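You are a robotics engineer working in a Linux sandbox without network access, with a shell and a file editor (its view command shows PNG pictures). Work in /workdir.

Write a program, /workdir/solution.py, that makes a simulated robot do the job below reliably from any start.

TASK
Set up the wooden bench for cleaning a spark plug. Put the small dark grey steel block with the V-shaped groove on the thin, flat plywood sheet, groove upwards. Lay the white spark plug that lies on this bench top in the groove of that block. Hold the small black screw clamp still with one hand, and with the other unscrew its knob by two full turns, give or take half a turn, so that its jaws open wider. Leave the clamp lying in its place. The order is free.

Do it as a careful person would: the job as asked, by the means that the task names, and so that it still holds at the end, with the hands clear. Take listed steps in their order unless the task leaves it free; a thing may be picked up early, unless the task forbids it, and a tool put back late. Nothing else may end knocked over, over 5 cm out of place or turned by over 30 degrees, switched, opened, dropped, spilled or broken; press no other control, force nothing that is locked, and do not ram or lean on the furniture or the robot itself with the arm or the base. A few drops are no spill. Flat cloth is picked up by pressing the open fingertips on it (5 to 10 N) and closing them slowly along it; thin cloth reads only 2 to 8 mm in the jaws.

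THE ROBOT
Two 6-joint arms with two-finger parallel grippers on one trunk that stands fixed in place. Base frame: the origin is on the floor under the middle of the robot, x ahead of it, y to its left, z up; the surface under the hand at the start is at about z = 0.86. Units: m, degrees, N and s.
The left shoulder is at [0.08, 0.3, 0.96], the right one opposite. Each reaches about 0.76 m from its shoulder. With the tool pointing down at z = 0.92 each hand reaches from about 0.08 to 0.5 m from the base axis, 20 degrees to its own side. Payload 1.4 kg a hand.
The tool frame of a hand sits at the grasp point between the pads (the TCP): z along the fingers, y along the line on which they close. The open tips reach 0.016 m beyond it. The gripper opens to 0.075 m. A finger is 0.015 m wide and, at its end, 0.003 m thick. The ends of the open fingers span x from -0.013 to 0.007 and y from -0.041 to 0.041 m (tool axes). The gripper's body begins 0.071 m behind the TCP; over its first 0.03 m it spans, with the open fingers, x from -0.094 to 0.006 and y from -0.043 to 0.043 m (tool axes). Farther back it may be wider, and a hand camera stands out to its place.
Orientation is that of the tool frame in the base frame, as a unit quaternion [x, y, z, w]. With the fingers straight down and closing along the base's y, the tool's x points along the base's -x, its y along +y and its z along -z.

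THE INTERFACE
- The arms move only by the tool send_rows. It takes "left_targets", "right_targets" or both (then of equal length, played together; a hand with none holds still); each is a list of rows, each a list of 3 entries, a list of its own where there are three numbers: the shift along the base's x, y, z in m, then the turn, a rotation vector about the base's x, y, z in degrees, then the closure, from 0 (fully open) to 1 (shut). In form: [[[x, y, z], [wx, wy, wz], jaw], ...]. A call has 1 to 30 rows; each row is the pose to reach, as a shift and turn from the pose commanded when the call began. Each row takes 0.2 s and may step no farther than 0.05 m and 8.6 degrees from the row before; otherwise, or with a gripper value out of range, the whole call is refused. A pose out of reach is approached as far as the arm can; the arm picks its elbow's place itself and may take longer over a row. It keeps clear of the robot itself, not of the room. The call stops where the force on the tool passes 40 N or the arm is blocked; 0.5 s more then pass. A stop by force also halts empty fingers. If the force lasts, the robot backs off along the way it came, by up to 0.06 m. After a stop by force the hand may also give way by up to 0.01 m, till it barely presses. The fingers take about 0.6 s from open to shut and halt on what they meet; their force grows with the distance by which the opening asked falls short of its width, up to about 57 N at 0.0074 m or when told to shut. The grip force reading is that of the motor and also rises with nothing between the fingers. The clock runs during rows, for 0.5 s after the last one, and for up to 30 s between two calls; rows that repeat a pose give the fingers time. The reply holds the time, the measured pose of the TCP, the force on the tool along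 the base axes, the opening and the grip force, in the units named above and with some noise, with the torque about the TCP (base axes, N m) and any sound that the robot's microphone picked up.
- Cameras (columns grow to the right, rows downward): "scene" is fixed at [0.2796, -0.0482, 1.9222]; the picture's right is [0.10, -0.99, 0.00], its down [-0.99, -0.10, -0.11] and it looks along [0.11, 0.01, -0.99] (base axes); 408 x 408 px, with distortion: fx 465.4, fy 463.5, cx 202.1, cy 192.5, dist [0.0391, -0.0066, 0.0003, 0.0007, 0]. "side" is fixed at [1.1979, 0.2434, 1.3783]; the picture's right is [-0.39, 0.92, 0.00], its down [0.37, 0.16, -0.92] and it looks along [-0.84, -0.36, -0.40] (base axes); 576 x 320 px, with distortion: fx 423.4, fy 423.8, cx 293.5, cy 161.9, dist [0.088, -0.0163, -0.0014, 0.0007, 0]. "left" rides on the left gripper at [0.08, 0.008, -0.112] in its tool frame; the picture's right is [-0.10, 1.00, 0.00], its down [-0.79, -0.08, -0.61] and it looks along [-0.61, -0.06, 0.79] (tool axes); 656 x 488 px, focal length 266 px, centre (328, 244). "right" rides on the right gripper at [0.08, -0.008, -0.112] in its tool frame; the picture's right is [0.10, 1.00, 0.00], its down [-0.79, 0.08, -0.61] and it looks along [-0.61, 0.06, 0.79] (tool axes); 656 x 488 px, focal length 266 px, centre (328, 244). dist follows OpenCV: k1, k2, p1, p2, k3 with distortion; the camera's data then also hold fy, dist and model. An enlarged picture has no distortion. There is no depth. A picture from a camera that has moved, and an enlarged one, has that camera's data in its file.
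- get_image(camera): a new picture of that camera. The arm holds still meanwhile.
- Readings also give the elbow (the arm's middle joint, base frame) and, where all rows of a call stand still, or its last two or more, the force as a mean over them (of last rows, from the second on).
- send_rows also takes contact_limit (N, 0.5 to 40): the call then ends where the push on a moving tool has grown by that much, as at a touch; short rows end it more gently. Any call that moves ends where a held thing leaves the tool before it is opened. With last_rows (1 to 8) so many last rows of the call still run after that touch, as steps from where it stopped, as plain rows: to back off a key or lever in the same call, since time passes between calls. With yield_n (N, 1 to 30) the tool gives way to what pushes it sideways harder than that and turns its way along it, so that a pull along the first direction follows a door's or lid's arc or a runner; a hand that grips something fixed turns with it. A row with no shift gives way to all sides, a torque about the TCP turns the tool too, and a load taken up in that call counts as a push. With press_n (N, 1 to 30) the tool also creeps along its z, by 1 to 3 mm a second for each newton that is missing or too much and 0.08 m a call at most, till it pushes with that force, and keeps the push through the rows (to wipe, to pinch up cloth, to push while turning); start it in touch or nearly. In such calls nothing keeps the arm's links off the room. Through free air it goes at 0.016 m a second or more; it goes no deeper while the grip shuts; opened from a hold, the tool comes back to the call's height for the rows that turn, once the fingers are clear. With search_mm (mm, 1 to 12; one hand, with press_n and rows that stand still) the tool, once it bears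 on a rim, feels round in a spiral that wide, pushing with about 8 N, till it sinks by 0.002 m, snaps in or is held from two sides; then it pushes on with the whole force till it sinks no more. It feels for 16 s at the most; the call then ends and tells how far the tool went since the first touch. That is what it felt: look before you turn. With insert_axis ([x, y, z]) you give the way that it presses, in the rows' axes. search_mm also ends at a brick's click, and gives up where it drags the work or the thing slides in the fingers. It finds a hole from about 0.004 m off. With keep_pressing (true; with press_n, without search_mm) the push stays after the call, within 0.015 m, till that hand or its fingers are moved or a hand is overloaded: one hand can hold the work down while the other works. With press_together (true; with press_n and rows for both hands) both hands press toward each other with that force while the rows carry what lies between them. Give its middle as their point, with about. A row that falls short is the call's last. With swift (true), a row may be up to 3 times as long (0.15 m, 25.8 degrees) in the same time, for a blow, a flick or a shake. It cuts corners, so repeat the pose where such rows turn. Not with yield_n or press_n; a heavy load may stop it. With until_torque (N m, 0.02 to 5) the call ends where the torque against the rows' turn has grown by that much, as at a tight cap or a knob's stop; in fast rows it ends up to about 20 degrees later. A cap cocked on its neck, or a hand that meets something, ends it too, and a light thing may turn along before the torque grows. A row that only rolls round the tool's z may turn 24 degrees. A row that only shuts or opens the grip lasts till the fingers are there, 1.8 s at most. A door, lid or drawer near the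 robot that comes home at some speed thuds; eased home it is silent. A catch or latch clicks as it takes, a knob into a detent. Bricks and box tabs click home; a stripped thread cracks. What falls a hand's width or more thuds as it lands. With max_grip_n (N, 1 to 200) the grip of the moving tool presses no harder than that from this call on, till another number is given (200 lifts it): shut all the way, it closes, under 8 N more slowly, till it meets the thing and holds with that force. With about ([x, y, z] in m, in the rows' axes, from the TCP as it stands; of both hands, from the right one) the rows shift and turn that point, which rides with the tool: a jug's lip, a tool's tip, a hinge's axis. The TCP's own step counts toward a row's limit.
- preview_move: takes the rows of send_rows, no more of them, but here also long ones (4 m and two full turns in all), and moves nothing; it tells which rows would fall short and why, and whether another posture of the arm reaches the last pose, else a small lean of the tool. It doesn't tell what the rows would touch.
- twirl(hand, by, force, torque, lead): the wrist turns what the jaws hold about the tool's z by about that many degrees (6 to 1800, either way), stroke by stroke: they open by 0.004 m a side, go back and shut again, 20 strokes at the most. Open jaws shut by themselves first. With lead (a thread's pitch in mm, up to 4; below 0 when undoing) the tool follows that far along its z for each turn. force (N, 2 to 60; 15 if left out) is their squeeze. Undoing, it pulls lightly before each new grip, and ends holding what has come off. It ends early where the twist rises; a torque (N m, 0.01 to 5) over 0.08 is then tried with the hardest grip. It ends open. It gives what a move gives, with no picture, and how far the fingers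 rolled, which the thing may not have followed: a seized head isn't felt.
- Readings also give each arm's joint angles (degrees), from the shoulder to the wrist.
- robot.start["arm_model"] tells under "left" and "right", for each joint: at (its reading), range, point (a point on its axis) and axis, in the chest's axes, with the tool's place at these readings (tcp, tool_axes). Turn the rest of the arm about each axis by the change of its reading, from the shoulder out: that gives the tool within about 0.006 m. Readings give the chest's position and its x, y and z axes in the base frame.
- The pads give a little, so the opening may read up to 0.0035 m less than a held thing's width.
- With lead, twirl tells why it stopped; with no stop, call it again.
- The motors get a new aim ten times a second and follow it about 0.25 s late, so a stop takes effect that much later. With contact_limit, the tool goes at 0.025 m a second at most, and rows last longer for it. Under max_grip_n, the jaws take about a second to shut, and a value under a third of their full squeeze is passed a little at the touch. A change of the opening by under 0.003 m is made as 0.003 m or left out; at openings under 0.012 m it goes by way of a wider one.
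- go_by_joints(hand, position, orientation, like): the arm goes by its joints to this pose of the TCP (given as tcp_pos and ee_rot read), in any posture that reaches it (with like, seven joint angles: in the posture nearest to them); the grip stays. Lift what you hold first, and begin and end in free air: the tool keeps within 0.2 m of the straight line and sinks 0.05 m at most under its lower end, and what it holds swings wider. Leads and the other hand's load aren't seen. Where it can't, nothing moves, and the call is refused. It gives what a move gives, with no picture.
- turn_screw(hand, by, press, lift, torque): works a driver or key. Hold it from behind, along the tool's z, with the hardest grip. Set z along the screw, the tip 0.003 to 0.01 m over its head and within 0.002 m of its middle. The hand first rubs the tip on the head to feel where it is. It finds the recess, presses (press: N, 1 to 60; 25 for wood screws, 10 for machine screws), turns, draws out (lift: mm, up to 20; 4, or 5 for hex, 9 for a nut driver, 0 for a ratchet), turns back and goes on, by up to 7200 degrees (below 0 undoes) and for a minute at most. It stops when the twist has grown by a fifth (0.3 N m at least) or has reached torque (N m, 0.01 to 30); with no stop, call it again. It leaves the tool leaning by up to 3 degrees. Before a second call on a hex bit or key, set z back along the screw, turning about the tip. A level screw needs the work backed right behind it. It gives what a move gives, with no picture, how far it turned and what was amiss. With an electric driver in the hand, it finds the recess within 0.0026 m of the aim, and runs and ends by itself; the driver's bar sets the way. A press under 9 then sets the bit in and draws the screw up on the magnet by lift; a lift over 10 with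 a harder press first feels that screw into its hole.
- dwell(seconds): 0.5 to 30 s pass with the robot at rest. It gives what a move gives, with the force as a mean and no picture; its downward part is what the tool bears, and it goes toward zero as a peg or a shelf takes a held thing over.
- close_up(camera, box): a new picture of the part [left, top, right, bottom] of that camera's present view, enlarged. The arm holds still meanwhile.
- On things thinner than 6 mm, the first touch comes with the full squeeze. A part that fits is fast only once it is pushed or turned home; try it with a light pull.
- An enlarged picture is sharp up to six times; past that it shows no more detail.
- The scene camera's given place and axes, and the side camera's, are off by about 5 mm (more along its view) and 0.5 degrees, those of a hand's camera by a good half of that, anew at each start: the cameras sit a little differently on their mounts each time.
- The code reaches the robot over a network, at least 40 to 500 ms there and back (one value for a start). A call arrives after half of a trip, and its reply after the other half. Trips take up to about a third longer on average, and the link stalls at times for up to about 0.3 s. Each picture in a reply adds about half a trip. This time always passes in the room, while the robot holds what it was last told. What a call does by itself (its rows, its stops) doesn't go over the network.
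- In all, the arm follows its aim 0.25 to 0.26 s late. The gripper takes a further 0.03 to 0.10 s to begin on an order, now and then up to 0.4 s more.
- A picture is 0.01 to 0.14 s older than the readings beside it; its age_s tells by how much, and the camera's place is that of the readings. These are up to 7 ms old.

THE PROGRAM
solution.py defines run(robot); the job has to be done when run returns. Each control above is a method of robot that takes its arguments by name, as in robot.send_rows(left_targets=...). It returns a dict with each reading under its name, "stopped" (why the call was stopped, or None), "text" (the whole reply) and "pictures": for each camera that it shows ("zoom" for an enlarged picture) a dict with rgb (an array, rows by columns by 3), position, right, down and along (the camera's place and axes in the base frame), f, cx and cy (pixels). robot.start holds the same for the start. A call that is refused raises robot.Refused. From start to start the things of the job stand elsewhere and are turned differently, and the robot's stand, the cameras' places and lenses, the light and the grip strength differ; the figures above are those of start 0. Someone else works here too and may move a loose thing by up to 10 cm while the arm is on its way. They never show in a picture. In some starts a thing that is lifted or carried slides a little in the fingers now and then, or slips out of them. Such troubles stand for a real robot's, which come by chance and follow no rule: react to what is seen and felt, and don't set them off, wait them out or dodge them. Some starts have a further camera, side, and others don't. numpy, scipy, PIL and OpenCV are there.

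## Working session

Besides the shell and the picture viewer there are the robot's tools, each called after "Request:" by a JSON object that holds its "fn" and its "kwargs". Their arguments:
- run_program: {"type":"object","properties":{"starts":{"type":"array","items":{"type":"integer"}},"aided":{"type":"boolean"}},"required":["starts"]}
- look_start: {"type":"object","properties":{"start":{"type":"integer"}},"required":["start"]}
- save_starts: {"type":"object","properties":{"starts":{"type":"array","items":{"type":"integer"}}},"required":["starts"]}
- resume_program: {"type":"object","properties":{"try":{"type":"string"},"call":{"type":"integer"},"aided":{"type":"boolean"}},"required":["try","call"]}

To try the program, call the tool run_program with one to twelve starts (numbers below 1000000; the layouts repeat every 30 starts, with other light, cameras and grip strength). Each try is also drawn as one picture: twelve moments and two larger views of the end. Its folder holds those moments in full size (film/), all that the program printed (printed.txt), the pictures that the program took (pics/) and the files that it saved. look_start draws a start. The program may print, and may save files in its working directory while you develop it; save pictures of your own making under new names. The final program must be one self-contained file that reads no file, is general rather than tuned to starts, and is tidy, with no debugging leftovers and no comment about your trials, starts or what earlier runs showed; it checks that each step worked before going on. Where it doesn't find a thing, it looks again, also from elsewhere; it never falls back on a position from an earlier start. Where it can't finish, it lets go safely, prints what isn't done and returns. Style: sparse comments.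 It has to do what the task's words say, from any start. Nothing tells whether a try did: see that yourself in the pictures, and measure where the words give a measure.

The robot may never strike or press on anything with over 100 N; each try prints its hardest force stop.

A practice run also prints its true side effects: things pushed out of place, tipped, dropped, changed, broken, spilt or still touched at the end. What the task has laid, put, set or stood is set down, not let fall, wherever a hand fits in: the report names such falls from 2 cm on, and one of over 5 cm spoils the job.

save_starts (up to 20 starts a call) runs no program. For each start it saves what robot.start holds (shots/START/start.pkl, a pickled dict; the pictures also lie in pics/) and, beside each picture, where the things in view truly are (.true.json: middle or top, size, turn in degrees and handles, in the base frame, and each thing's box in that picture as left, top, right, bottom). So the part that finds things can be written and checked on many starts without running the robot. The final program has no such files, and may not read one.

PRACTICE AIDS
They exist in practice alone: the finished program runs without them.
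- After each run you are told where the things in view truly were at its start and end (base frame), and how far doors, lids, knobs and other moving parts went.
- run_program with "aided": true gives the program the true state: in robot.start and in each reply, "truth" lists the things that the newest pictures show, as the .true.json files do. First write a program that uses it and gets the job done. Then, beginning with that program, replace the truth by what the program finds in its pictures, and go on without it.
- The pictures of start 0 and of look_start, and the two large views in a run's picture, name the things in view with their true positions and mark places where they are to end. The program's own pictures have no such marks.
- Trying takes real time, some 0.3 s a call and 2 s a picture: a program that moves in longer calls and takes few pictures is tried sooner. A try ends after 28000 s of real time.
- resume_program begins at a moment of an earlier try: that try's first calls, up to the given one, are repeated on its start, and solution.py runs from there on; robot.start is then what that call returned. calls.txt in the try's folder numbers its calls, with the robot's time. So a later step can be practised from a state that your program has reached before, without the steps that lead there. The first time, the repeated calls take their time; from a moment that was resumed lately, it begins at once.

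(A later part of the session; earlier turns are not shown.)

```bash
cd /workdir; cat src/k_plan.py src/l_carry.py src/z_run.py; cat dev_tail.py; cat ed.py rep.py
```

```text
# ---------------------------------------------------------------- planning to carry a thing

PAD = shift(z=-10.5 * MM)
PICK_STOPS = ((0.035, 0.035), (0.02, 0.01))
HOVER = 0.02
# High enough to clear the sheet even if the thing slides down in the fingers, low enough for a fall to be harmless.
CARRY = dict(block=0.029, plug=0.02)
# How far askew the jaws may come to a thing; they turn it square as they shut.
SKEWS = (0, 15, -15, 30, -30, 40, -40)
RELAY_COST = 3.0


class Grasps(NamedTuple):
    """Tool poses in a thing's axes, the thing's width between the jaws, their opening beforehand, and a price."""
    poses: np.ndarray
    widths: np.ndarray
    openings: np.ndarray
    prices: np.ndarray


def grasps(rows):
    return Grasps(*map(np.array, zip(*rows)))


def block_grasps():
    for yaw, (width, length) in zip((0, 90, 180, 270), itertools.cycle((BLOCK_SIZE[1::-1], BLOCK_SIZE[:2]))):
        middle = shift(z=13 * MM) @ spin('z', yaw)
        for lean in range(-45, 46, 15):
            yield middle @ spin('y', 180 - lean) @ PAD, width, width + 0.018, 5 * width
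        # By the near end, for a block that stands far back or close to something.
        for lean in (45, 50, 54):
            end = shift(7 * MM - length / 2, 0, 4 * MM)
            yield middle @ end @ spin('y', 180 - lean) @ PAD, width, width + 0.018, 5 * width + 2


def plug_grasps():
    for yaw, lean, roll in itertools.product((0, 180), range(-45, 46, 15), (0, -15, 15, -30, 30)):
        raised = shift(z=(3.5 * abs(np.sin(np.radians(lean))) + abs(roll) / 10) * MM)
        yield spin('x', roll) @ raised @ spin('z', yaw) @ spin('y', 180 - lean) @ PAD, 0.018, 0.036 - abs(roll) / 5000, 0


GRASPS = dict(block=grasps(block_grasps()), plug=grasps(plug_grasps()))
# The turns that leave a thing as good as before.
ALIKE = dict(block=[spin('z', yaw) for yaw in (0, 180)], plug=[spin('x', roll) for roll in (0, -15, 15, -30, 30)])


def plug_beds():
    """Where the plug may lie in the block's axes."""
    return np.array([spin('z', yaw) @ shift(-5 * MM, 0, BED_HEIGHT) @ alike for yaw in (0, 180) for alike in ALIKE['plug']])


class Move(NamedTuple):
    cost: float
    hand: str
    grasp: int
    goal: np.ndarray
    askew: float = 0


def widening(askew):
    return BLOCK_SIZE[0] * abs(np.sin(np.radians(askew)))


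class Planner:
    """Chooses the hand, the grasp and the goal for carrying a thing."""

    def __init__(self, belief, name):
        self.belief, self.name, self.grasps = belief, name, GRASPS[name]
        self.shunned = {hand: np.zeros(len(self.grasps.poses)) for hand in HANDS}

    def costs(self, hand, places, slant, without=(), use=True, wider=0.0):
        """How awkward each grasp is at each place; slant is how far the jaws' line may be from level."""
        tools = np.asarray(places)[:, None] @ self.grasps.poses
        leans, slants = np.degrees(np.arccos(np.clip(-tools[..., 2, 2], -1, 1))), np.degrees(np.arcsin(np.abs(tools[..., 2, 1])))
        chain, costs = self.belief.chains[hand], np.full(leans.shape, np.inf)
        at = np.nonzero(use & (leans < 56) & (slants < slant) & chain.near(tools))
        if not len(at[0]):
            return costs
        q, reached = self.belief.solve(hand, tools[at])
        at, q = tuple(index[reached] for index in at), q[reached]
        (back, up), farther = PICK_STOPS[0], shift(z=HOVER) @ tools[at]
        reached = self.belief.solve(hand, shift(z=up) @ tools[at] @ shift(z=-back), q)[1]
        farther[:, :3, 3] += 0.012 * unit(farther[:, :3, 3] - chain.points[1])
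        reached &= self.belief.solve(hand, farther, q, np.radians(2))[1]
        room, gaps = Room(self.belief, hand, (self.name, *without), (PARK, OPEN)), np.zeros(len(q))
        for opening in np.unique(self.grasps.openings[at[1]]):
            same = self.grasps.openings[at[1]] == opening
            gaps[same] = room.clearance(q[same], opening + wider, grazing=True)
        spare = np.degrees(np.minimum(q - chain.low, chain.high - q).min(1))
        costs[at] = np.where(reached & (gaps > 3 * MM), (leans[at] / 45) ** 2 + (slants[at] / 15) ** 2 + (q[:, 5] / 2.5) ** 2
                             + np.maximum(1 - spare / 20, 0) + np.maximum(2 - gaps / 0.008, 0), np.inf)
        return costs + self.grasps.prices

    def moves(self, hands, starts, goals, prices, without=(), askew=0):
        """For each start the cheapest direct move to one of the goals, which have their own prices."""
        best, wider = [Move(np.inf, None, 0, None)] * len(starts), widening(askew)
        for hand in hands:
            picks = self.shunned[hand] + self.costs(hand, starts @ spin('z', askew), 35 if self.name == 'plug' else 20,
                                                    use=self.grasps.openings + wider <= OPEN, wider=wider)
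            drops = self.costs(hand, goals, 20, without, np.isfinite(picks).any(0)) + np.reshape(prices, (-1, 1))
            totals = picks + drops.min(0)
            for k, grasp in enumerate(totals.argmin(1)):
                if totals[k, grasp] < best[k].cost:
                    best[k] = Move(totals[k, grasp], hand, grasp, goals[drops[:, grasp].argmin()], askew)
        return best

    def front(self, round_stand=0.0):
        """How near to the robot the bench is known to reach: as near as anything that lies on it."""
        return min(self.belief.place(name)[0, 3] - reach for name, reach in
                   (('stand', STAND_SIZE[0] / 2 + round_stand), ('sheet', 0), ('block', 0), ('plug', 0)) if name in self.belief)

    def rests(self):
        """Free places where the thing may wait to be grasped anew."""
        belief, front = self.belief, self.front()
        room, height = Room(belief, 'left', (self.name,)), BENCH_Z + SEARCH[self.name][0]
        spots = [shift(x, y, height) for x in (front, front + 0.04) for y in np.arange(-0.2, 0.25, 0.04)]
        spots = [T for T in spots if room.distances(T[:3, 3]) > 0.05 and abs(belief.inside_sheet(T)) > 0.04]
        return np.array([belief.supported(self.name, T) @ spin('z', yaw) for T in spots
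                         for yaw in range(0, 360, 30)]).reshape(-1, 4, 4)

    def relays(self, goals, prices, without):
        """The rests from which a goal can be reached, and their prices."""
        rests, alike = self.rests(), np.array(ALIKE[self.name])
        onward = np.array([move.cost for move in self.moves(HANDS, rests, goals, prices, without)]) + RELAY_COST
        good = np.isfinite(onward)
        return (rests[good, None] @ alike).reshape(-1, 4, 4), np.repeat(onward[good], len(alike))

    def plan(self, hands, goals, prices, without=()):
        """The move to make now, and whether it ends at a goal rather than at a rest on the way."""
        start, relays = self.belief.place(self.name)[None], None
        for askew in SKEWS:
            direct, = self.moves(hands, start, goals, prices, without, askew)
            if direct.cost > np.min(prices) + RELAY_COST + 1:
                relays = relays or self.relays(goals, prices, without)
                relay = self.moves(hands, start, *relays, askew=askew)[0] if len(relays[0]) else direct
                if relay.cost < direct.cost:
                    return relay, False
            if direct.hand:
                return direct, True
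        raise Failed(f'no hand can bring the {self.name} to its place')


def block_goals(belief):
    """Places for the block on the sheet, priced by how well the plug can then be laid."""
    sheet, layer = belief.place('sheet'), Planner(belief, 'plug')
    room, front = Room(belief, 'left', ('block',)), layer.front()
    spots = [sheet @ shift(x, y, SHEET_SIZE[2]) for x in np.linspace(-1, 1, 6) * (SHEET_SIZE[0] / 2 - 0.045)
             for y in np.linspace(-1, 1, 4) * (SHEET_SIZE[1] / 2 - 0.045)]
    goals = np.array([T @ spin('z', yaw) for T in spots if T[0, 3] > front - 0.01 and room.distances(T[:3, 3]) > 0.06
                      for yaw in range(0, 180, 20)])
    if not len(goals):
        raise Failed('there is no free place on the sheet')
    beds, prices = plug_beds(), np.full(len(goals), 3 * RELAY_COST)
    for hand in HANDS:
        picks = layer.costs(hand, [belief.place('plug')], 35, ('block',))[0] if 'plug' in belief else np.inf
        level = np.abs(layer.grasps.poses[:, 2, 1]) < 0.01
        drops = layer.costs(hand, (goals[:, None] @ beds).reshape(-1, 4, 4), 20, ('block',), np.isfinite(picks) | level)
        picks = np.minimum(picks, np.where(level, np.min(picks, initial=RELAY_COST) + RELAY_COST, np.inf))
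        prices = np.minimum(prices, (picks + drops).reshape(len(goals), -1).min(1))
    prices += [0.03 / belief.inside_sheet(T) for T in goals]
    return (goals[:, None] @ ALIKE['block']).reshape(-1, 4, 4), np.repeat(prices, 2)


# ---------------------------------------------------------------- carrying a thing

HELD = spread((5, 0.4, 5), (2, 9, 1))


class Carrier:
    """Picks a thing up, carries it low over the bench and sets it down on its base."""
    name = base = None

    def __init__(self, bench):
        self.bench, self.belief, self.eyes = bench, bench.belief, bench.eyes
        self.planner = Planner(self.belief, self.name)

    def do(self):
        belief, name = self.belief, self.name
        move, final = self.planner.plan(HANDS, *self.goals())
        arm = self.bench.arms[move.hand]
        for thing in (self.base, name) if final and self.base in SMALL else (name,):
            if self.bench.viewpoint(arm, belief.place(thing)[:3, 3], 0.1) and not self.eyes.look(arm.hand, thing):
                raise Failed(f'the {thing} is not where it was')
        move, final = self.planner.plan([arm.hand], *self.goals())
        self.planner.shunned[arm.hand][move.grasp] += 0.3
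        base = self.base if final else None
        place = inverse(belief.place(base)) @ move.goal
        home = self.pick(arm, move)
        try:
            self.carry(arm, move.goal, base)
            self.align(arm, place, base)
        except Failed:
            if self.holds(arm):
                self.carry(arm, home, None)
                self.set_down(arm, home, None)
            raise
        else:
            self.set_down(arm, place, base)
        finally:
            if belief.parents[name] == arm.hand:
                belief.forget(name)
        self.bench.withdraw(arm)

    def holds(self, arm):
        return abs(arm.width - self.width) < 4.5 * MM

    def pick(self, arm, move):
        """Grasp the thing; returns where it lies."""
        belief, name, askew = self.belief, self.name, spin('z', move.askew)
        grasp, self.width, opening, _ = (values[move.grasp] for values in self.planner.grasps)
        arm.asked = opening + widening(move.askew)
        self.bench.approach(arm, lambda: belief.place(name) @ askew @ grasp, PICK_STOPS, name)
        arm.grip(30)
        arm.ajar = opening
        if not self.holds(arm):
            raise Failed(f'the {name} is not in the jaws')
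        home, self.meant = belief.place(name) @ askew, inverse(grasp)
        off = difference(inverse(arm.tool) @ home, self.meant) * [1, 0, 1, 0, 1, 0]
        belief.put(name, nudged(self.meant, off), HELD, arm.hand)
        return home

    def hand_for(self, T):
        """The hand's pose that has the held thing at T. The jaws keep it in their plane."""
        return T @ inverse(nudged(self.meant, difference(self.belief.local(self.name), self.meant) * [1, 1, 1, 0, 1, 0]))

    def way(self, arm, goal, base):
        """Joint waypoints to above the goal: as low, level and straight as the things on the bench allow."""
        belief, room = self.belief, self.bench.room(arm, (base,) * (base in SMALL))
        end, reached = belief.solve(arm.hand, shift(z=HOVER) @ self.hand_for(goal), margin=np.radians(2))
        if not reached[0]:
            raise Failed(f'the place for the {self.name} is out of reach')
        share = np.linspace(0, 1, 30)
        seeds = np.linspace(arm.q, end[0], len(share))
        swung = belief.bodies(arm.hand, seeds)[0]
        ups = np.einsum('nij,nj->ni', swung[:, :3, :3], unit(np.linspace(swung[0, 2, :3], swung[-1, 2, :3], len(share))))
        load = np.vstack([apply(belief.local(self.name), SHAPES[self.name].points[::5]), hand_balls(arm.width)[0][:4]])
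        line, bump = np.linspace(swung[0, :3, 3], swung[-1, :3, 3], len(share)), np.minimum(1.5 * np.sin(np.pi * share), 1)
        across, length = unit(np.cross(line[-1] - line[0], UP)), np.linalg.norm(line[-1] - line[0])
        front, ways = min(line[:, 0].min(), self.planner.front(0.06)), []
        for levelled, lift, swerve in itertools.product((1, 0), (0, 0.015, 0.04, 0.1), np.arange(-0.12, 0.13, 0.02)):
            tools = np.array([nudged(T, np.r_[0, 0, 0, levelled * np.cross(up, UP)]) for T, up in zip(swung, ups)])
            around = load @ tools[:, :3, :3].transpose(0, 2, 1)
            lowest = BENCH_Z + CARRY[self.name] - around[..., 2].min(1)
            ramps = line[[0, -1], 2:] - lowest[[0, -1], None], length * np.array([share, 1 - share]) - [[0], [0.07]]
            tools[:, :3, 3] = line + swerve * bump[:, None] * across
            tools[:, 2, 3] = lowest + lift * bump + np.maximum(ramps[0] - 0.5 * np.maximum(ramps[1], 0), 0).max(0)
            cost = abs(swerve) + 3 * lift + 0.06 * (1 - levelled) + 3 * max(front - tools[:, 0, 3].min(), 0)
            if ways and cost > min(way[0] for way in ways):
                continue
            q, reached = belief.solve(arm.hand, tools, seeds, np.radians(1))
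            gaps = np.minimum(room.distances(around + tools[:, None, :3, 3]).min(1), room.clearance(q, arm.width, True))
            if reached.all() and np.abs(np.diff(q, axis=0)).max() < 0.4 and gaps.min() > min(*gaps[[0, -1]] - 3 * MM, 4 * MM):
                ways.append((cost + 40 * np.maximum(0.016 - gaps, 0).mean(), q))
        if not ways:
            raise Failed(f'there is no free way for the {self.name}')
        return min(ways, key=lambda way: way[0])[1]

    def carry(self, arm, goal, base):
        bottom = apply(self.belief.place(self.name), SHAPES[self.name].corners)[:, 2].min()
        if bottom < BENCH_Z + 0.013:
            arm.slide(shift(z=max(BENCH_Z + CARRY[self.name] - bottom, HOVER)) @ arm.tool, 0.3)
        if self.holds(arm):
            arm.follow(self.way(arm, goal, base)[1:], 0.6)
        if not self.holds(arm):
            raise Failed(f'the {self.name} has slipped')

    def align(self, arm, place, base):
        """Look at the held thing and its base until the one is above its place on the other."""
        for _ in range(3):
            self.eyes.look(arm.hand, self.name)
            cameras = [arm.hand] if base in SMALL else self.eyes.fixed + [arm.hand]
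            if base and not any(self.eyes.look(camera, base) for camera in cameras):
                raise Failed(f'the {base} is not where it was')
            for camera in self.eyes.fixed if base in SMALL else ():
                self.eyes.look(camera, self.name, least=SURE)
            hover = shift(z=HOVER) @ self.hand_for(self.belief.place(base) @ place)
            if distance(hover, arm.tool)[0] < 5 * MM:
                return
            arm.slide(hover)

    def set_down(self, arm, place, base):
        def hand(height):
            return shift(z=height) @ self.hand_for(self.belief.place(base) @ place)

        arm.slide(hand(9 * MM), free=False)
        arm.settle(hand(9 * MM))
        if base in SMALL and self.eyes.look(arm.hand, base):
            arm.settle(hand(9 * MM), 0.8 * MM)
        # Over the groove the fingertips would land on the block's rims before the plug is pressed in.
        low = hand(2 * MM if base in SMALL else -2 * MM)
        arm.slide(low, 0.15, free=False)
        arm.settle(low, 2.5 * MM, 1)
        arm.release()
        goal = self.belief.place(base) @ place
        self.belief.put(self.name, shift(*goal[:3, 3]) @ spin('z', heading(goal)), spread((3, 3, 0.6), (0.5, 0.5, 3)))


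class BlockCarrier(Carrier):
    name, base = 'block', 'sheet'
    words = 'the block does not stand on the sheet'

    def done(self):
        self.bench.survey('sheet', 'block')
        with suppress(Failed):
            self.bench.survey('plug')
        block = self.belief.place('block')
        return tilt(block) < 10 and min(self.belief.inside_sheet(block @ pose(corner)) for corner in BLOCK.corners) > 3 * MM

    def goals(self):
        return block_goals(self.belief)


class PlugCarrier(Carrier):
    name, base = 'plug', 'block'
    words = 'the plug does not lie in the groove'

    def done(self):
        if 'plug' not in self.belief:
            raise Failed('the plug is not found')
        plug = inverse(self.belief.place('block')) @ self.belief.place('plug')
        return (np.abs(plug[:3, 3] - BED_HEIGHT * UP) < (0.02, 0.005, 0.006)).all() and abs(plug[0, 0]) > 0.97

    def goals(self):
        return self.belief.place('block') @ plug_beds(), 0, ('block',)


# ---------------------------------------------------------------- the job

def attempt(bench, steps, tries):
    """Work at the first of the steps that is not seen to be done until all are; returns those that are left."""
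    for left in range(tries, -1, -1):
        todo = list(steps)
        try:
            while todo and todo[0].done():
                todo.pop(0)
            if not (todo and left):
                break
            todo[0].do()
        except Failed as trouble:
            print(f'Trouble: {trouble}.')
            bench.recover()
    return todo


def run(robot):
    bench = Bench(robot)
    jobs = [Clamp(bench)], [BlockCarrier(bench), PlugCarrier(bench)]
    try:
        bench.begin()
    except Failed:
        bench.recover()
    for tries in (6, 2):
        undone = [step.words for steps in jobs for step in attempt(bench, steps, tries * len(steps))]
    print('Not done: ' + '; '.join(undone) + '.' if undone else 'The bench is set up.')


# ======== development hooks
import json, time, traceback, os
np.set_printoptions(suppress=True, linewidth=220, precision=2)
LOG = open(os.environ.get('DEVLOG', 'log.txt'), 'w')
STATE = dict(n=0, t=0, pics=0, truth={})
def P(*a): print(f"[{STATE['n']} t{STATE['t']:.0f}]", *a, file=LOG, flush=True)
def fmt(T): return f"({T[0,3]*1000:.1f},{T[1,3]*1000:.1f},{T[2,3]*1000:.1f} h{heading(T):.1f} t{tilt(T):.1f})"
class Recorder:
    def __init__(self, robot):
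        self.robot, self.start, self.Refused = robot, robot.start, robot.Refused
        self.file = open('replies.txt', 'w') if 'DEVLOG' not in os.environ else None
        self.keep('start', {}, robot.start)
    def keep(self, name, kw, r):
        for t in r.get('truth') or []: STATE['truth'][t['name']] = t
        if self.file:
            r = dict(r); r['pictures'] = {k: dict(v, rgb=None) for k, v in r.get('pictures', {}).items()}
            print(json.dumps((name, kw, r), default=lambda a: a.tolist()), file=self.file, flush=True)
    def __getattr__(self, name):
        def call(**kw):
            r = getattr(self.robot, name)(**kw)
            STATE['n'] += 1; STATE['t'] = r.get('t', STATE['t']); STATE['last'] = r
            self.keep(name, kw, r)
            if r.get('stopped'): P('STOPPED', r['stopped'])
            return r
        return call
def draw(group, poses, col):
    im = group.view.rgb.copy(); im[group.view.covered > 0] = im[group.view.covered > 0] * .8 + [0, 0, 50]
    for e in group.edges(poses):
        e = e.only(e.free & group.view.shows(e.pixels))
        for (u, v), oo in zip(e.pixels, e.outline):
            cv2.circle(im, (int(u * 8), int(v * 8)), 7, col if oo else (0, 160, 255), -1, cv2.LINE_AA, 3)
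    return im
def wrap(cls, name):
    def deco(f):
        old = getattr(cls, name)
        setattr(cls, name, lambda *a, **k: f(old, *a, **k))
    return deco
OUT = os.environ.get('DEVOUT', '.')
@wrap(Eyes, 'best_fit')
def _(old, self, view, names):
    t0 = time.process_time(); score, found = old(self, view, names)
    STATE['pics'] += 1; g = self.group(view, names)
    priors = self.belief.expect(view, names)[0]
    poses = found[1] if found else priors
    d = difference(poses[0], priors[0]); sc, sh = g.agreement(poses)
    P(f"fit#{STATE['pics']} {view.camera}:{'+'.join(names)} score {score:.2f} {sc} {sh} step {(d[:3]*1000).round(1)} {np.degrees(d[3:]).round(1)} at {fmt(self.belief.camera(view) @ poses[0])} {time.process_time()-t0:.1f}s")
    im = draw(g, poses, (0, 255, 0) if score > LEAST[names[0]] else (255, 0, 0))
    cv2.putText(im, f"{STATE['pics']} {view.camera}:{names[0]} {score:.2f}", (4, 22), 0, .7, (255, 255, 0), 2)
    cv2.imwrite(f"{OUT}/fit{STATE['pics']:03d}.jpg", im[..., ::-1])
    return score, found
@wrap(Eyes, 'find')
def _(old, self, name, camera, squares):
    t0 = time.process_time(); ok = old(self, name, camera, squares)
    P('find', name, camera, ok, fmt(self.belief.place(name)) if ok else '', f'{time.process_time()-t0:.1f}s')
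    return ok
@wrap(Eyes, 'candidates')
def _(old, self, view, name, middle, radius):
    c = old(self, view, name, middle, radius); out = []
    for s, T in c:
        if all(distance(T, U)[0] > .015 for _, U in out): out.append((s, T))
    P('  cand', name, ' '.join(f'{s:.2f}{fmt(T)}' for s, T in out[:3]))
    return c
@wrap(Arm, 'settle')
def _(old, self, target, *a, **k):
    n = STATE['n']; before = difference(target, self.tool); m = old(self, target, *a, **k); d = difference(target, self.tool)
    P(f"settle {self.hand} {STATE['n']-n} calls, before {before[:3]*1000} left {d[:3]*1000} {np.degrees(d[3:])} sag {np.degrees(self.sag)}")
    return m
@wrap(Arm, 'jaws')
def _(old, self, width, *a, **k):
    old(self, width, *a, **k); r = STATE['last']
    P(f"jaws {self.hand} {width*1000:.0f} {a} -> {self.width*1000:.1f} grip {r[self.hand+'_gripper_force']} F {r[self.hand+'_wrist_force']} tool {fmt(self.tool)}")
@wrap(Planner, 'plan')
def _(old, self, *a):
    m, fin = old(self, *a); G = self.grasps.poses[m.grasp]
    P('PLAN', self.name, m.hand, f'cost {m.cost:.1f} w{self.grasps.widths[m.grasp]}', 'pick', fmt(self.belief.place(self.name) @ G), 'drop', fmt(m.goal @ G), 'goal', fmt(m.goal), 'final', fin, 'askew', m.askew)
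    return m, fin
@wrap(Clamp, 'measure')
def _(old, self, *a):
    guess = self.travel; left = old(self, *a); P(f'MEASURE counted {guess*1000:.2f} seen {self.travel*1000:.2f}' + ('' if left else 'X')); return left
@wrap(Carrier, 'set_down')
def _(old, self, arm, place, base):
    d = difference(self.belief.local(self.name), self.meant); P('SET DOWN', self.name, fmt(self.belief.place(base) @ place), 'in hand', d[:3]*1000, np.degrees(d[3:]), 'width', arm.width)
    old(self, arm, place, base)
@wrap(Failed, '__init__')
def _(old, self, *a):
    P('FAILED', *a); old(self, *a)
_run = run
def run(robot):
    try: _run(Recorder(robot))
    except Exception:
        P(traceback.format_exc()); print(traceback.format_exc().splitlines()[-1])
    P('cpu', time.process_time())
def sub(f,a,b):
    f='/workdir/'+f;s=open(f).read();assert s.count(a)==1,(f,a,s.count(a));open(f,'w').write(s.replace(a,b))
def between(f,a,b,new):
    f='/workdir/'+f;s=open(f).read();i=s.index(a);j=s.index(b,i) if b else len(s);open(f,'w').write(s[:i]+new+s[j:])
import sys,glob,re,collections,numpy as np
for d in sorted(sum([glob.glob(f'runs/{a}*') for a in sys.argv[1:]],[])):
    L=open(d+'/log.txt').read().splitlines();print('==',d,L[-1])
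    print(' meas',' '.join(re.sub(r'.*counted (\S+) seen (\S+)',r'\1>\2',l) for l in L if 'MEASURE' in l))
    print(' grips',' '.join(re.sub(r'.*jaws (\w)\w+ 0 \((\d+),\) -> (\S+).*',r'\3',l) for l in L if re.search(r'jaws \w+ 0 ',l)))
    sc=collections.defaultdict(list)
    for l in L:
        m=re.search(r'fit#(\d+) (\w+):(\S+) score (\S+)',l)
        if m: sc[('hand' if m[2] in('left','right') else m[2])+':'+m[3].replace('clamp+screw+stand','CSS').replace('clamp+screw','CS')].append((float(m[4]),int(m[1])))
    print(' min',' '.join(f'{k} {min(v)[0]:.2f}#{min(v)[1]}' for k,v in sc.items() if min(v)[0]<.47 and k not in('hand:left','hand:right')))
    for l in L:
        if re.search('FAILED|STOPPED|Error|SET DOWN',l): print(' ',l[:170])
```

```bash
cd /workdir; cp -r src src_020; for s in 61 51; do echo == $s; grep -n "PLAN\|SET DOWN\|settle\|jaws" runs/020_start$s/log.txt | awk -F: '{print}' | grep -A12 "PLAN block" | cut -c1-210 | head -20; done; grep -h "SET DOWN" runs/0{17,18,19,20}_*/log.txt | cut -c1-150
```

```text
== 61
103:[150 t404] PLAN block right cost 4.3 w0.022 pick (415.4,126.4,880.3 h-171.8 t135.0) drop (495.9,-264.9,886.4 h-173.5 t135.0) goal (503.3,-264.1,866.0 h6.4 t0.0) final True askew 0
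105:[153 t417] PLAN block right cost 4.3 w0.022 pick (414.8,126.5,880.2 h-171.6 t135.0) drop (546.3,-244.4,886.4 h-173.5 t135.0) goal (553.6,-243.6,866.0 h6.5 t0.0) final True askew 0
108:[158 t432] settle right 0 calls, before [0.64 0.19 0.77] left [0.64 0.19 0.77] [ 0.24 -0.03 -0.05] sag [-0.07 -0.04  0.16 -0.35 -0.18 -0.01]
109:[159 t434] jaws right 0 (30,) -> 21.8 grip 30.0 F [-2.4, -4.1, 0.3] tool (415.3,125.8,878.4 h-171.5 t135.4)
112:[163 t444] SET DOWN block (554.4,-243.9,866.0 h6.4 t0.0) in hand [5.93 0.12 1.86] [ 0.7  20.1  -0.68] width 0.0218
113:[167 t456] settle right 3 calls, before [ 0.12 -0.14  1.24] left [1.03 0.16 1.13] [ 0.19 -0.43 -0.01] sag [ 0.04 -0.58 -0.74 -1.15  0.01  0.03]
114:[169 t460] settle right 1 calls, before [ -0.16   0.56 -10.08] left [ -5.09  -0.36 -14.72] [-0.1   2.13 -0.  ] sag [ 0.04 -0.58 -0.74 -1.15  0.01  0.03]
115:[171 t464] jaws right 40 () -> 39.8 grip 0.1 F [-1.5, 0.1, 0.1] tool (546.1,-244.9,902.0 h-173.2 t112.8)
119:[176 t473] PLAN plug right cost 2.3 w0.018 pick (470.7,37.4,880.9 h-51.1 t146.8) drop (545.4,-244.0,906.9 h-173.4 t150.0) goal (550.6,-243.4,894.5 h6.5 t14.8) final True askew 0
122:[180 t486] PLAN plug right cost 2.3 w0.018 pick (470.5,37.2,880.8 h-51.1 t146.7) drop (545.4,-244.2,906.8 h-173.4 t150.0) goal (550.6,-243.6,894.5 h6.4 t14.8) final True askew 0
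125:[188 t504] settle right 3 calls, before [ 0.38 -0.28 -1.59] left [-1.52 -0.08  0.54] [ 0.04  0.28 -0.01] sag [ 0.15  0.07 -0.15  0.06  0.32  0.29]
126:[189 t506] jaws right 0 (30,) -> 19.4 grip 30.1 F [4.9, 2.4, 1.4] tool (471.3,37.1,878.9 h-51.3 t146.9)
135:[201 t523] SET DOWN plug (549.8,-245.0,894.4 h6.2 t14.7) in hand [-0.56  0.02 -2.32] [ 0.36 -0.81  0.21] width 0.0192
136:[202 t528] settle right 0 calls, before [-0.23 -0.45 -0.31] left [-0.23 -0.45 -0.31] [-0.2  -0.07 -0.03] sag [-0.04 -0.14 -0.23 -0.1  -0.15 -0.05]
== 51
100:[153 t353] PLAN block right cost 3.2 w0.05 pick (504.7,11.3,882.1 h-139.5 t150.0) drop (447.4,-118.3,888.1 h-146.9 t150.1) goal (451.8,-115.5,866.0 h123.1 t0.1) final True askew 0
102:[155 t363] PLAN block right cost 3.2 w0.05 pick (504.8,11.1,882.0 h-139.6 t150.0) drop (447.4,-118.5,888.1 h-146.9 t150.1) goal (451.8,-115.7,866.0 h123.1 t0.1) final True askew 0
105:[160 t375] settle right 0 calls, before [0.02 0.17 0.56] left [0.02 0.17 0.56] [ 0.18 -0.03 -0.06] sag [-0.1   0.15 -0.18 -0.08 -0.23 -0.15]
106:[161 t377] jaws right 0 (30,) -> 50.0 grip 29.9 F [-3.6, -2.9, 0.6] tool (504.2,11.3,880.3 h-139.3 t150.2)
109:[165 t383] SET DOWN block (452.2,-115.7,866.0 h123.1 t0.2) in hand [-1.24  0.12 -2.6 ] [-0.4  -0.35  0.14] width 0.05
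110:[166 t386] settle right 0 calls, before [ 0.14 -0.68 -0.74] left [ 0.14 -0.68 -0.74] [ 0.06 -0.24  0.01] sag [-0.02 -0.42 -0.62 -0.61 -0.05 -0.04]
111:[168 t390] settle right 1 calls, before [-1.84  0.14 -2.37] left [-1.63 -1.37 -2.68] [-0.23  0.4  -0.  ] sag [-0.02 -0.42 -0.62 -0.61 -0.05 -0.04]
112:[170 t392] jaws right 68 () -> 68.1 grip 0.0 F [-0.3, -0.5, -1.4] tool (450.3,-116.9,886.3 h-146.8 t149.8)
116:[175 t400] PLAN plug left cost 1.1 w0.018 pick (455.0,112.2,879.8 h107.2 t150.0) drop (447.7,-106.4,905.3 h123.1 t150.0) goal (450.5,-110.8,894.5 h-56.9 t0.0) final True askew 0
119:[180 t414] PLAN plug left cost 1.1 w0.018 pick (455.0,112.0,879.8 h107.3 t150.0) drop (447.6,-106.8,905.4 h123.1 t150.1) goal (450.4,-111.2,894.5 h-56.9 t0.1) final True askew 0
122:[185 t423] settle left 0 calls, before [-0.23  0.13 -0.66] left [-0.23  0.13 -0.66] [0.14 0.27 0.17] sag [ 0.03 -0.    0.09 -0.06  0.03  0.06]
123:[186 t425] jaws left 0 (30,) -> 20.0 grip 29.2 F [1.5, 0.2, 1.7] tool (455.2,111.3,878.2 h106.8 t149.9)
128:[192 t432] SET DOWN plug (450.3,-111.5,894.5 h-57.0 t0.1) in hand [ 0.43  0.06 -2.82] [0.39 1.25 0.06] width 0.02
129:[195 t439] settle left 2 calls, before [0.45 0.01 1.21] left [0.   0.36 1.01] [ 0.03  0.19 -0.2 ] sag [ 0.1  -0.05 -0.36 -0.14  0.16  0.25]
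[179 t415] SET DOWN block (504.4,-263.7,866.1 h6.3 t0.2) in hand [-0.12  0.12 -0.31] [0.21 0.34 0.  ] width 0.0218
[209 t474] SET DOWN plug (495.4,-263.6,894.0 h6.2 t14.7) in hand [0.45 0.2  0.19] [0.5  2.75 0.77] width 0.0176
[161 t380] SET DOWN block (438.7,4.0,866.1 h149.7 t0.1) in hand [-7.31 -0.17  5.59] [-0.14 -2.45  0.65] width 0.022
[190 t440] SET DOWN plug (439.2,3.3,895.1 h149.5 t0.6) in hand [-0.34 -0.11 -0.83] [-0.4  -0.05 -0.36] width 0.02
[166 t386] SET DOWN block (463.5,-80.0,860.0 h30.0 t0.0) in hand [-1.53  0.02 -0.83] [ 0.05 -0.3   0.16] width 0.0499
[193 t439] SET DOWN block (493.7,-258.3,865.8 h6.7 t0.1) in hand [-3.52  0.04  1.55] [ 0.01 -2.81 -0.46] width 0.022
[217 t491] SET DOWN plug (463.3,-40.0,869.0 h0.0 t0.0) in hand [ 1.87  0.11 -2.  ] [0.55 1.14 0.29] width 0.0198
[246 t548] SET DOWN plug (484.6,-258.6,893.6 h6.2 t0.5) in hand [-0.    0.08 -1.48] [-0.81  2.81  0.13] width 0.0201
[184 t438] SET DOWN block (406.9,-96.7,865.8 h-126.4 t0.4) in hand [-3.16  0.37  4.24] [ 0.11 -1.44  0.18] width 0.022
[211 t496] SET DOWN plug (409.0,-95.9,894.2 h-126.9 t15.1) in hand [-0.41 -0.23  0.62] [-0.06 -1.03 -0.05] width 0.0201
[186 t414] SET DOWN block (526.4,-108.6,866.1 h144.1 t0.2) in hand [-2.58 -0.03  2.55] [ 1.28 -0.74  0.09] width 0.0218
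[224 t486] SET DOWN plug (520.4,-105.6,895.2 h-35.9 t0.6) in hand [ 5.25 -0.2  -3.6 ] [1.29 4.14 0.74] width 0.0201
[156 t374] SET DOWN block (515.7,-260.9,865.9 h140.2 t0.1) in hand [-1.25  0.06 -4.44] [-0.29 -0.84 -0.01] width 0.0499
[177 t420] SET DOWN plug (439.4,0.0,869.0 h180.0 t0.0) in hand [-2.29 -0.07  0.08] [-0.28 -0.22  0.16] width 0.0201
[202 t474] SET DOWN plug (521.4,-265.7,894.0 h140.3 t0.4) in hand [1.74 0.07 0.29] [-0.01 -0.   -0.06] width 0.02
[169 t375] SET DOWN block (554.7,-53.8,866.0 h-13.1 t0.1) in hand [-1.56  0.03  0.62] [-0.13  0.47 -0.01] width 0.0218
[219 t469] SET DOWN plug (559.4,-55.0,894.4 h167.2 t0.5) in hand [ 0.66 -0.05 -0.9 ] [0.12 0.18 0.03] width 0.0198
[257 t597] SET DOWN block (513.8,-120.5,865.9 h128.3 t0.3) in hand [-0.07 -0.02  0.9 ] [ 1.23  0.76 -0.24] width 0.0219
[287 t653] SET DOWN plug (518.5,-122.1,894.4 h127.7 t0.3) in hand [ 0.8  -0.02 -2.46] [1.11 8.87 0.36] width 0.02
[171 t390] SET DOWN block (525.5,-108.1,866.0 h124.2 t0.1) in hand [-3.94 -0.05 -2.57] [ 1.04 -0.39  0.38] width 0.05
[199 t446] SET DOWN plug (519.5,-103.2,894.7 h-55.4 t0.4) in hand [ 2.1   0.04 -1.8 ] [ 0.05 -0.04  0.07] width 0.0201
[161 t373] SET DOWN block (536.6,-299.0,866.1 h-2.7 t0.1) in hand [3.01 0.07 2.04] [-0.1  -3.87  0.32] width 0.0218
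[186 t418] SET DOWN plug (535.6,-298.9,894.5 h-2.3 t15.1) in hand [ 1.64  0.1  -1.43] [0.15 0.15 0.01] width 0.019
[159 t367] SET DOWN block (519.1,-236.4,866.0 h52.4 t0.0) in hand [1.79 0.1  0.05] [-0.64  0.18 -0.08] width 0.0498
[313 t678] SET DOWN plug (522.6,-229.5,894.4 h-127.8 t0.2) in hand [ 2.6  -0.1  -0.89] [0.17 0.41 0.01] width 0.0199
[184 t439] SET DOWN block (504.1,-108.2,866.0 h-12.8 t0.1) in hand [-5.33  0.13  6.54] [ 0.61 -2.81  0.34] width 0.0219
[212 t492] SET DOWN plug (503.4,-107.5,894.6 h167.0 t0.2) in hand [ 0.8  -0.07  0.21] [ 2.74 12.07  0.73] width 0.02
[152 t365] SET DOWN block (440.4,-177.3,866.2 h125.6 t0.1) in hand [-2.88  0.01 -1.  ] [-0.07 -1.91 -0.08] width 0.05
[214 t473] SET DOWN plug (442.7,-182.5,894.5 h125.3 t15.2) in hand [-2.21  0.03  3.9 ] [-0.67 -4.09 -0.1 ] width 0.0174
[184 t446] SET DOWN block (456.2,-133.2,866.1 h125.4 t0.1) in hand [-1.52 -0.02 -0.89] [ 0.01 -1.09 -0.21] width 0.0499
[214 t504] SET DOWN plug (459.4,-136.5,894.7 h125.2 t0.0) in hand [ 0.67 -0.03 -0.17] [1.31 6.86 0.48] width 0.02
[202 t480] SET DOWN block (494.1,-365.0,866.0 h-9.2 t0.1) in hand [-1.84  0.06  6.79] [-0.6  -3.31 -0.48] width 0.0218
[233 t536] SET DOWN plug (485.5,-361.6,894.3 h-8.0 t0.2) in hand [-1.07 -0.12 -2.58] [-0.52 -0.86  0.12] width 0.0201
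[184 t416] SET DOWN block (463.4,-130.0,865.9 h134.9 t0.0) in hand [-1.79 -0.06 -1.48] [ 0.33 -0.11 -0.31] width 0.022
[217 t475] SET DOWN plug (459.8,-127.2,894.5 h-45.0 t0.1) in hand [-0.11  0.03 -0.06] [ 0.09 -0.63  0.14] width 0.0198
[184 t435] SET DOWN block (534.0,-270.8,866.0 h6.8 t0.1) in hand [-2.6   0.03  0.43] [-1.02 -1.4   0.37] width 0.0218
[218 t490] SET DOWN plug (537.3,-270.6,894.2 h-173.9 t0.2) in hand [ 0.82 -0.12 -3.64] [-0.44 -0.22  0.49] width 0.0198
[176 t402] SET DOWN block (510.9,-144.4,866.0 h-32.9 t0.1) in hand [-2.94  0.13 -0.82] [-0.32  2.03 -0.36] width 0.0218
[207 t458] SET DOWN plug (514.5,-145.6,894.6 h146.9 t0.1) in hand [ 3.04 -0.17  0.46] [ 0.75 14.73  0.25] width 0.02
[159 t404] SET DOWN block (456.4,-203.7,866.0 h-15.8 t0.0) in hand [-0.3   0.04 -1.25] [-0.22  2.52 -0.16] width 0.0218
[190 t466] SET DOWN plug (458.6,-202.6,894.7 h164.0 t14.8) in hand [1.28 0.07 0.47] [-0.08 -0.41 -0.07] width 0.0198
[168 t385] SET DOWN block (417.0,26.5,859.9 h88.4 t0.2) in hand [-0.53  0.   -3.48] [ 0.   -0.13  0.  ] width 0.0216
[207 t467] SET DOWN block (526.0,-366.9,865.9 h-6.7 t0.2) in hand [-1.9  -0.02  0.69] [ 0.26 -5.55 -0.31] width 0.0218
[267 t598] SET DOWN plug (468.1,-40.0,869.0 h0.0 t0.0) in hand [ 1.73 -0.02 -1.06] [0.3  0.72 0.21] width 0.0198
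[296 t648] SET DOWN plug (522.0,-369.9,894.4 h-6.9 t0.4) in hand [-1.64  0.02 -1.86] [-0.37 -0.28  0.27] width 0.02
[165 t383] SET DOWN block (452.2,-115.7,866.0 h123.1 t0.2) in hand [-1.24  0.12 -2.6 ] [-0.4  -0.35  0.14] width 0.05
[192 t432] SET DOWN plug (450.3,-111.5,894.5 h-57.0 t0.1) in hand [ 0.43  0.06 -2.82] [0.39 1.25 0.06] width 0.02
[175 t391] SET DOWN block (462.3,-130.5,865.9 h134.9 t0.0) in hand [ 3.83 -0.27  4.23] [-0.4  18.49  1.04] width 0.022
[209 t454] SET DOWN plug (456.3,-124.8,894.5 h-45.4 t0.1) in hand [-0.33  0.05 -0.9 ] [ 0.17 -0.49 -0.07] width 0.0198
[207 t501] SET DOWN block (530.7,-272.1,866.0 h6.8 t0.2) in hand [ 3.4   0.02 -6.1 ] [-0.66 19.72 -0.54] width 0.0218
[243 t564] SET DOWN plug (544.2,-269.9,894.4 h-174.6 t0.1) in hand [ 3.2  -0.09 -5.54] [-0.04  0.02  0.38] width 0.0198
[190 t438] SET DOWN block (478.6,-188.5,866.1 h130.1 t0.1) in hand [-0.35  0.05 -2.3 ] [-0.18  9.99  0.23] width 0.0499
[231 t508] SET DOWN plug (475.7,-186.6,894.7 h-50.7 t0.2) in hand [ 2.64 -0.13 -3.01] [1.17 2.17 0.4 ] width 0.0198
[186 t454] SET DOWN block (530.6,-302.7,866.0 h135.6 t0.2) in hand [-2.46 -0.01 -3.28] [-0.19 -1.16 -0.07] width 0.0499
[221 t516] SET DOWN plug (534.8,-307.4,894.4 h135.5 t0.0) in hand [ 2.34 -0.07 -5.23] [-0.01  1.02 -0.19] width 0.0198
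[180 t422] SET DOWN block (496.0,-376.8,866.0 h-10.3 t0.0) in hand [-1.01  0.12 -1.15] [-0.22  2.2  -0.24] width 0.0219
[215 t481] SET DOWN plug (501.0,-376.9,894.4 h169.7 t0.1) in hand [-1.59 -0.06 -4.37] [-0.49 -1.19 -0.08] width 0.02
[163 t444] SET DOWN block (554.4,-243.9,866.0 h6.4 t0.0) in hand [5.93 0.12 1.86] [ 0.7  20.1  -0.68] width 0.0218
[201 t523] SET DOWN plug (549.8,-245.0,894.4 h6.2 t14.7) in hand [-0.56  0.02 -2.32] [ 0.36 -0.81  0.21] width 0.0192
[177 t459] SET DOWN block (552.4,-94.0,866.0 h-34.4 t0.0) in hand [6.42 0.11 2.14] [ 0.58 20.18 -0.54] width 0.0219
[209 t527] SET DOWN plug (555.1,-94.3,894.5 h144.8 t0.1) in hand [0.28 0.04 0.74] [0.52 7.05 0.22] width 0.0198
[295 t662] SET DOWN block (457.2,40.0,860.0 h180.0 t0.0) in hand [ 0.8   0.01 -2.01] [0.34 1.6  0.43] width 0.0219
[328 t720] SET DOWN block (522.4,-77.9,865.6 h168.4 t0.2) in hand [-3.33  0.06  1.24] [-0.25 -1.79  0.51] width 0.0219
[380 t822] SET DOWN plug (525.2,-78.2,894.1 h168.8 t0.3) in hand [-0.36  0.01  0.86] [ 0.44 -0.28  0.03] width 0.0199
[165 t382] SET DOWN block (438.7,-2.9,866.0 h149.4 t0.0) in hand [-7.36 -0.18  3.55] [ 0.29 -1.65  0.4 ] width 0.0219
[193 t435] SET DOWN plug (439.8,-3.5,894.6 h149.3 t0.1) in hand [ 0.37 -0.01 -0.98] [-0.09  0.23 -0.08] width 0.0198
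[189 t444] SET DOWN block (502.0,-261.3,866.0 h7.0 t0.0) in hand [8.51 0.33 1.44] [ 0.24 20.61 -0.96] width 0.0218
[216 t504] SET DOWN plug (466.5,-40.0,869.0 h0.0 t0.0) in hand [ 1.46  0.01 -2.53] [0.04 0.33 0.08] width 0.02
[245 t558] SET DOWN plug (495.1,-261.7,894.1 h6.6 t0.1) in hand [ 1.78  0.09 -2.5 ] [-0.32  2.66  0.1 ] width 0.02
```

```bash
cd /workdir; for s in 52 53 61 62 65; do echo == $s; grep -B5 -A4 "SET DOWN block" runs/020_start$s/log.txt | cut -c1-200; done; ls runs/020_start61 runs/020_start61/film | head -120 | tr '\n' ' '
```

```text
== 52
[168 t379] jaws left 0 (30,) -> 22.0 grip 30.5 F [-2.1, 0.3, 1.2] tool (473.4,104.2,879.1 h115.1 t135.0)
[171 t386] fit#28 left:block score 0.69 [0.71] [0.81] step [-0.8 -6.9  0.7] [18.4 -1.8  0. ] at (459.1,-129.0,878.6 h134.0 t19.2) 0.3s
[172 t386] fit#29 scene:sheet score 0.76 [0.76] [0.87] step [-0.   0.1  0.1] [ 0.  0. -0.] at (554.5,-196.0,859.8 h174.9 t0.0) 0.0s
[174 t391] fit#30 left:block score 0.28 [0.29] [0.81] step [-0.  -0.4  0. ] [-0.4 -0.1  0.4] at (461.5,-129.8,880.6 h134.8 t1.8) 0.1s
[175 t391] fit#31 scene:sheet score 0.75 [0.75] [0.95] step [0.  0.  0.1] [ 0.  0. -0.] at (554.4,-196.2,859.8 h174.9 t0.0) 0.0s
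[175 t391] SET DOWN block (462.3,-130.5,865.9 h134.9 t0.0) in hand [ 3.83 -0.27  4.23] [-0.4  18.49  1.04] width 0.022
[179 t398] settle left 3 calls, before [ 0.8  -1.53  0.08] left [ 2.07 -1.78  4.12] [-0.38 -0.58 -0.03] sag [ 0.08 -0.85 -0.31 -1.15  0.13  0.03]
[181 t402] settle left 1 calls, before [-0.16 -0.16 -4.75] left [-0.98  2.31 -4.82] [0.84 0.74 0.03] sag [ 0.08 -0.85 -0.31 -1.15  0.13  0.03]
[183 t405] jaws left 40 () -> 40.0 grip 0.1 F [-1.9, 1.4, -1.4] tool (453.0,-121.3,891.5 h134.9 t115.3)
[187 t416] fit#32 scene:sheet score 0.76 [0.76] [1.] step [0.1 0.  0.1] [0. 0. 0.] at (554.4,-196.3,859.9 h174.9 t0.0) 0.5s
== 53
[198 t485] fit#46 right:block score 0.43 [0.43] [1.] step [-0.2  0.9  0.4] [-0.1 -0.2 -0.1] at (518.2,-23.9,860.6 h31.0 t0.3) 0.2s
[202 t492] settle right 3 calls, before [-0.78 -0.41 -6.54] left [-2.54 -2.62 -5.3 ] [-0.68  0.79 -0.06] sag [ 0.07  0.72  0.06 -0.19 -0.04  0.13]
[203 t494] jaws right 0 (30,) -> 21.8 grip 29.9 F [-4.3, -2.9, 3.3] tool (514.9,-24.5,886.0 h-148.9 t149.1)
[206 t501] fit#47 right:block score 0.49 [0.55] [0.42] step [ 0.2  6.4 -5.9] [18.8  2.4  1.1] at (524.8,-269.0,888.0 h7.9 t20.3) 0.3s
[207 t501] fit#48 scene:sheet score 0.77 [0.77] [0.87] step [-0.1 -0.   0.9] [-0.   0.1 -0. ] at (526.8,-298.5,859.2 h126.8 t0.2) 0.2s
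[207 t501] SET DOWN block (530.7,-272.1,866.0 h6.8 t0.2) in hand [ 3.4   0.02 -6.1 ] [-0.66 19.72 -0.54] width 0.0218
[211 t511] settle right 3 calls, before [-3.33 -0.61 -8.43] left [-4.65 -0.35 -7.01] [-0.25  1.43 -0.06] sag [-0.   -0.45 -0.32 -0.91  0.03  0.12]
[213 t516] settle right 1 calls, before [ -9.52  -1.4  -17.74] left [ -9.29  -0.44 -16.88] [-0.17  3.28 -0.09] sag [-0.   -0.45 -0.32 -0.91  0.03  0.12]
[215 t519] jaws right 40 () -> 39.8 grip 0.1 F [1.0, 0.5, 0.9] tool (535.8,-272.8,900.8 h-173.1 t126.5)
[218 t526] fit#49 scene:sheet score 0.77 [0.77] [1.] step [-0.2 -0.   0.8] [-0.   0.2 -0. ] at (527.0,-299.5,859.2 h126.8 t0.2) 0.5s
== 61
[157 t429] fit#27 right:block score 0.53 [0.55] [1.] step [-2.7  0.9 -0.3] [ 0.4 -0.   0.1] at (423.4,125.0,860.9 h8.4 t0.7) 0.2s
[158 t432] settle right 0 calls, before [0.64 0.19 0.77] left [0.64 0.19 0.77] [ 0.24 -0.03 -0.05] sag [-0.07 -0.04  0.16 -0.35 -0.18 -0.01]
[159 t434] jaws right 0 (30,) -> 21.8 grip 30.0 F [-2.4, -4.1, 0.3] tool (415.3,125.8,878.4 h-171.5 t135.4)
[162 t444] fit#28 right:block score 0.56 [0.58] [0.8] step [ 0.9 -7.9 -2.8] [20.3  1.5  0.2] at (545.8,-247.6,880.0 h6.0 t21.6) 0.3s
[163 t444] fit#29 scene:sheet score 0.77 [0.77] [0.86] step [-0.  -0.  -0.1] [-0. -0.  0.] at (544.7,-218.5,860.1 h66.4 t0.1) 0.0s
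[163 t444] SET DOWN block (554.4,-243.9,866.0 h6.4 t0.0) in hand [5.93 0.12 1.86] [ 0.7  20.1  -0.68] width 0.0218
[167 t456] settle right 3 calls, before [ 0.12 -0.14  1.24] left [1.03 0.16 1.13] [ 0.19 -0.43 -0.01] sag [ 0.04 -0.58 -0.74 -1.15  0.01  0.03]
[169 t460] settle right 1 calls, before [ -0.16   0.56 -10.08] left [ -5.09  -0.36 -14.72] [-0.1   2.13 -0.  ] sag [ 0.04 -0.58 -0.74 -1.15  0.01  0.03]
[171 t464] jaws right 40 () -> 39.8 grip 0.1 F [-1.5, 0.1, 0.1] tool (546.1,-244.9,902.0 h-173.2 t112.8)
[174 t473] fit#30 scene:sheet score 0.75 [0.75] [1.] step [ 3.5  6.9 -2.5] [-0.   0.1  0.3] at (552.7,-218.6,860.1 h66.1 t0.0) 0.4s
== 62
[169 t442] jaws right 0 (30,) -> 21.9 grip 30.4 F [-3.4, -2.1, 0.1] tool (519.2,40.6,880.3 h-127.6 t134.6)
[173 t453] fit#28 right:block score 0.67 [0.69] [0.8] step [ 0.7 -6.2 -1. ] [19.8  1.4  0.4] at (552.0,-88.0,885.3 h-33.5 t20.2) 0.3s
[174 t453] fit#29 scene:sheet score 0.75 [0.75] [0.83] step [0.  0.  0.2] [-0. -0.  0.] at (567.2,-153.4,859.8 h85.6 t0.0) 0.0s
[176 t459] fit#30 right:block score 0.24 [0.24] [0.8] step [-0.   0.  -0.4] [ 0.1  0.  -0.1] at (552.0,-92.7,883.6 h-34.4 t1.1) 0.1s
[177 t459] fit#31 scene:sheet score 0.77 [0.77] [0.83] step [ 0.1 -0.   0.2] [-0. -0. -0.] at (567.2,-153.6,859.8 h85.6 t0.1) 0.0s
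[177 t459] SET DOWN block (552.4,-94.0,866.0 h-34.4 t0.0) in hand [6.42 0.11 2.14] [ 0.58 20.18 -0.54] width 0.0219
[179 t464] settle right 1 calls, before [2.31 0.21 0.82] left [-0.36 -0.77  0.41] [-0.05  0.18 -0.27] sag [ 0.07 -0.79 -0.39 -0.65  1.14  0.16]
[181 t468] settle right 1 calls, before [-0.54  0.15 -3.79] left [-0.64 -0.73 -3.69] [-0.26  0.47 -0.01] sag [ 0.07 -0.79 -0.39 -0.65  1.14  0.16]
[183 t471] jaws right 40 () -> 39.7 grip 0.0 F [2.0, 2.0, 0.3] tool (544.3,-84.9,892.8 h142.7 t114.1)
[186 t481] fit#32 scene:sheet score 0.80 [0.8] [1.] step [-0.   0.   0.2] [-0. -0.  0.] at (567.1,-153.8,859.8 h85.6 t0.0) 0.5s
== 65
[182 t429] jaws right 0 (30,) -> 21.8 grip 25.5 F [-0.7, -2.3, 1.2] tool (480.7,93.1,881.2 h-103.2 t135.0)
[185 t438] fit#29 right:block score 0.67 [0.69] [0.83] step [ 1.1 -6.9 -2. ] [20.3  2.  -0. ] at (495.9,-258.4,880.4 h8.1 t21.6) 0.3s
[186 t438] fit#30 scene:sheet score 0.69 [0.69] [0.89] step [ 0.1 -0.1  0.1] [-0.  0.  0.] at (529.5,-259.9,859.9 h47.0 t0.0) 0.0s
[188 t444] fit#31 right:block score 0.40 [0.4] [0.81] step [-0.   0.2 -0.2] [0.1 0.  0.3] at (500.2,-260.4,883.6 h7.5 t1.6) 0.1s
[189 t444] fit#32 scene:sheet score 0.72 [0.72] [0.82] step [ 0.1 -0.1  0.1] [-0.  0.  0.] at (529.3,-260.0,859.9 h47.0 t0.0) 0.0s
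[189 t444] SET DOWN block (502.0,-261.3,866.0 h7.0 t0.0) in hand [8.51 0.33 1.44] [ 0.24 20.61 -0.96] width 0.0218
[193 t452] settle right 3 calls, before [ 4.34 -0.31  5.52] left [1.88 0.15 2.39] [ 0.12 -0.61  0.04] sag [ 0.04 -0.54 -0.1  -1.15  0.24  0.05]
[195 t456] settle right 1 calls, before [ 1.28  0.86 -3.18] left [ 1.34  0.44 -2.81] [-0.03  0.05 -0.01] sag [ 0.04 -0.54 -0.1  -1.15  0.24  0.05]
[197 t459] jaws right 40 () -> 39.8 grip 0.0 F [-4.2, 0.2, 5.7] tool (490.5,-263.3,898.9 h-172.8 t113.3)
[200 t467] fit#33 scene:sheet score 0.70 [0.7] [1.] step [-0.   0.7 -0.1] [ 0.  -0.1 -0.2] at (529.7,-259.5,860.0 h47.2 t0.0) 0.5s
runs/020_start61: calls.txt film film.png fit001.jpg fit002.jpg fit003.jpg fit004.jpg fit005.jpg fit006.jpg fit007.jpg fit008.jpg fit009.jpg fit010.jpg fit011.jpg fit012.jpg fit013.jpg fit014.jpg fit015.jpg fit016.jpg fit017.jpg fit018.jpg fit019.jpg fit020.jpg fit021.jpg fit022.jpg fit023.jpg fit024.jpg fit025.jpg fit026.jpg fit027.jpg fit028.jpg fit029.jpg fit030.jpg fit031.jpg fit032.jpg fit033.jpg fit034.jpg fit035.jpg fit036.jpg fit037.jpg fit038.jpg fit039.jpg fit040.jpg fit041.jpg fit042.jpg fit043.jpg fit044.jpg fit045.jpg fit046.jpg fit047.jpg fit048.jpg fit049.jpg fit050.jpg fit051.jpg fit052.jpg fit053.jpg fit054.jpg log.txt pics printed.txt replies.txt solution.py  runs/020_start61/film: 00_0s.png 01_33s.png 02_67s.png 03_92s.png 04_117s.png 05_151s.png 06_178s.png 07_223s.png 08_283s.png 09_359s.png 10_450s.png 11_553s.png 
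```

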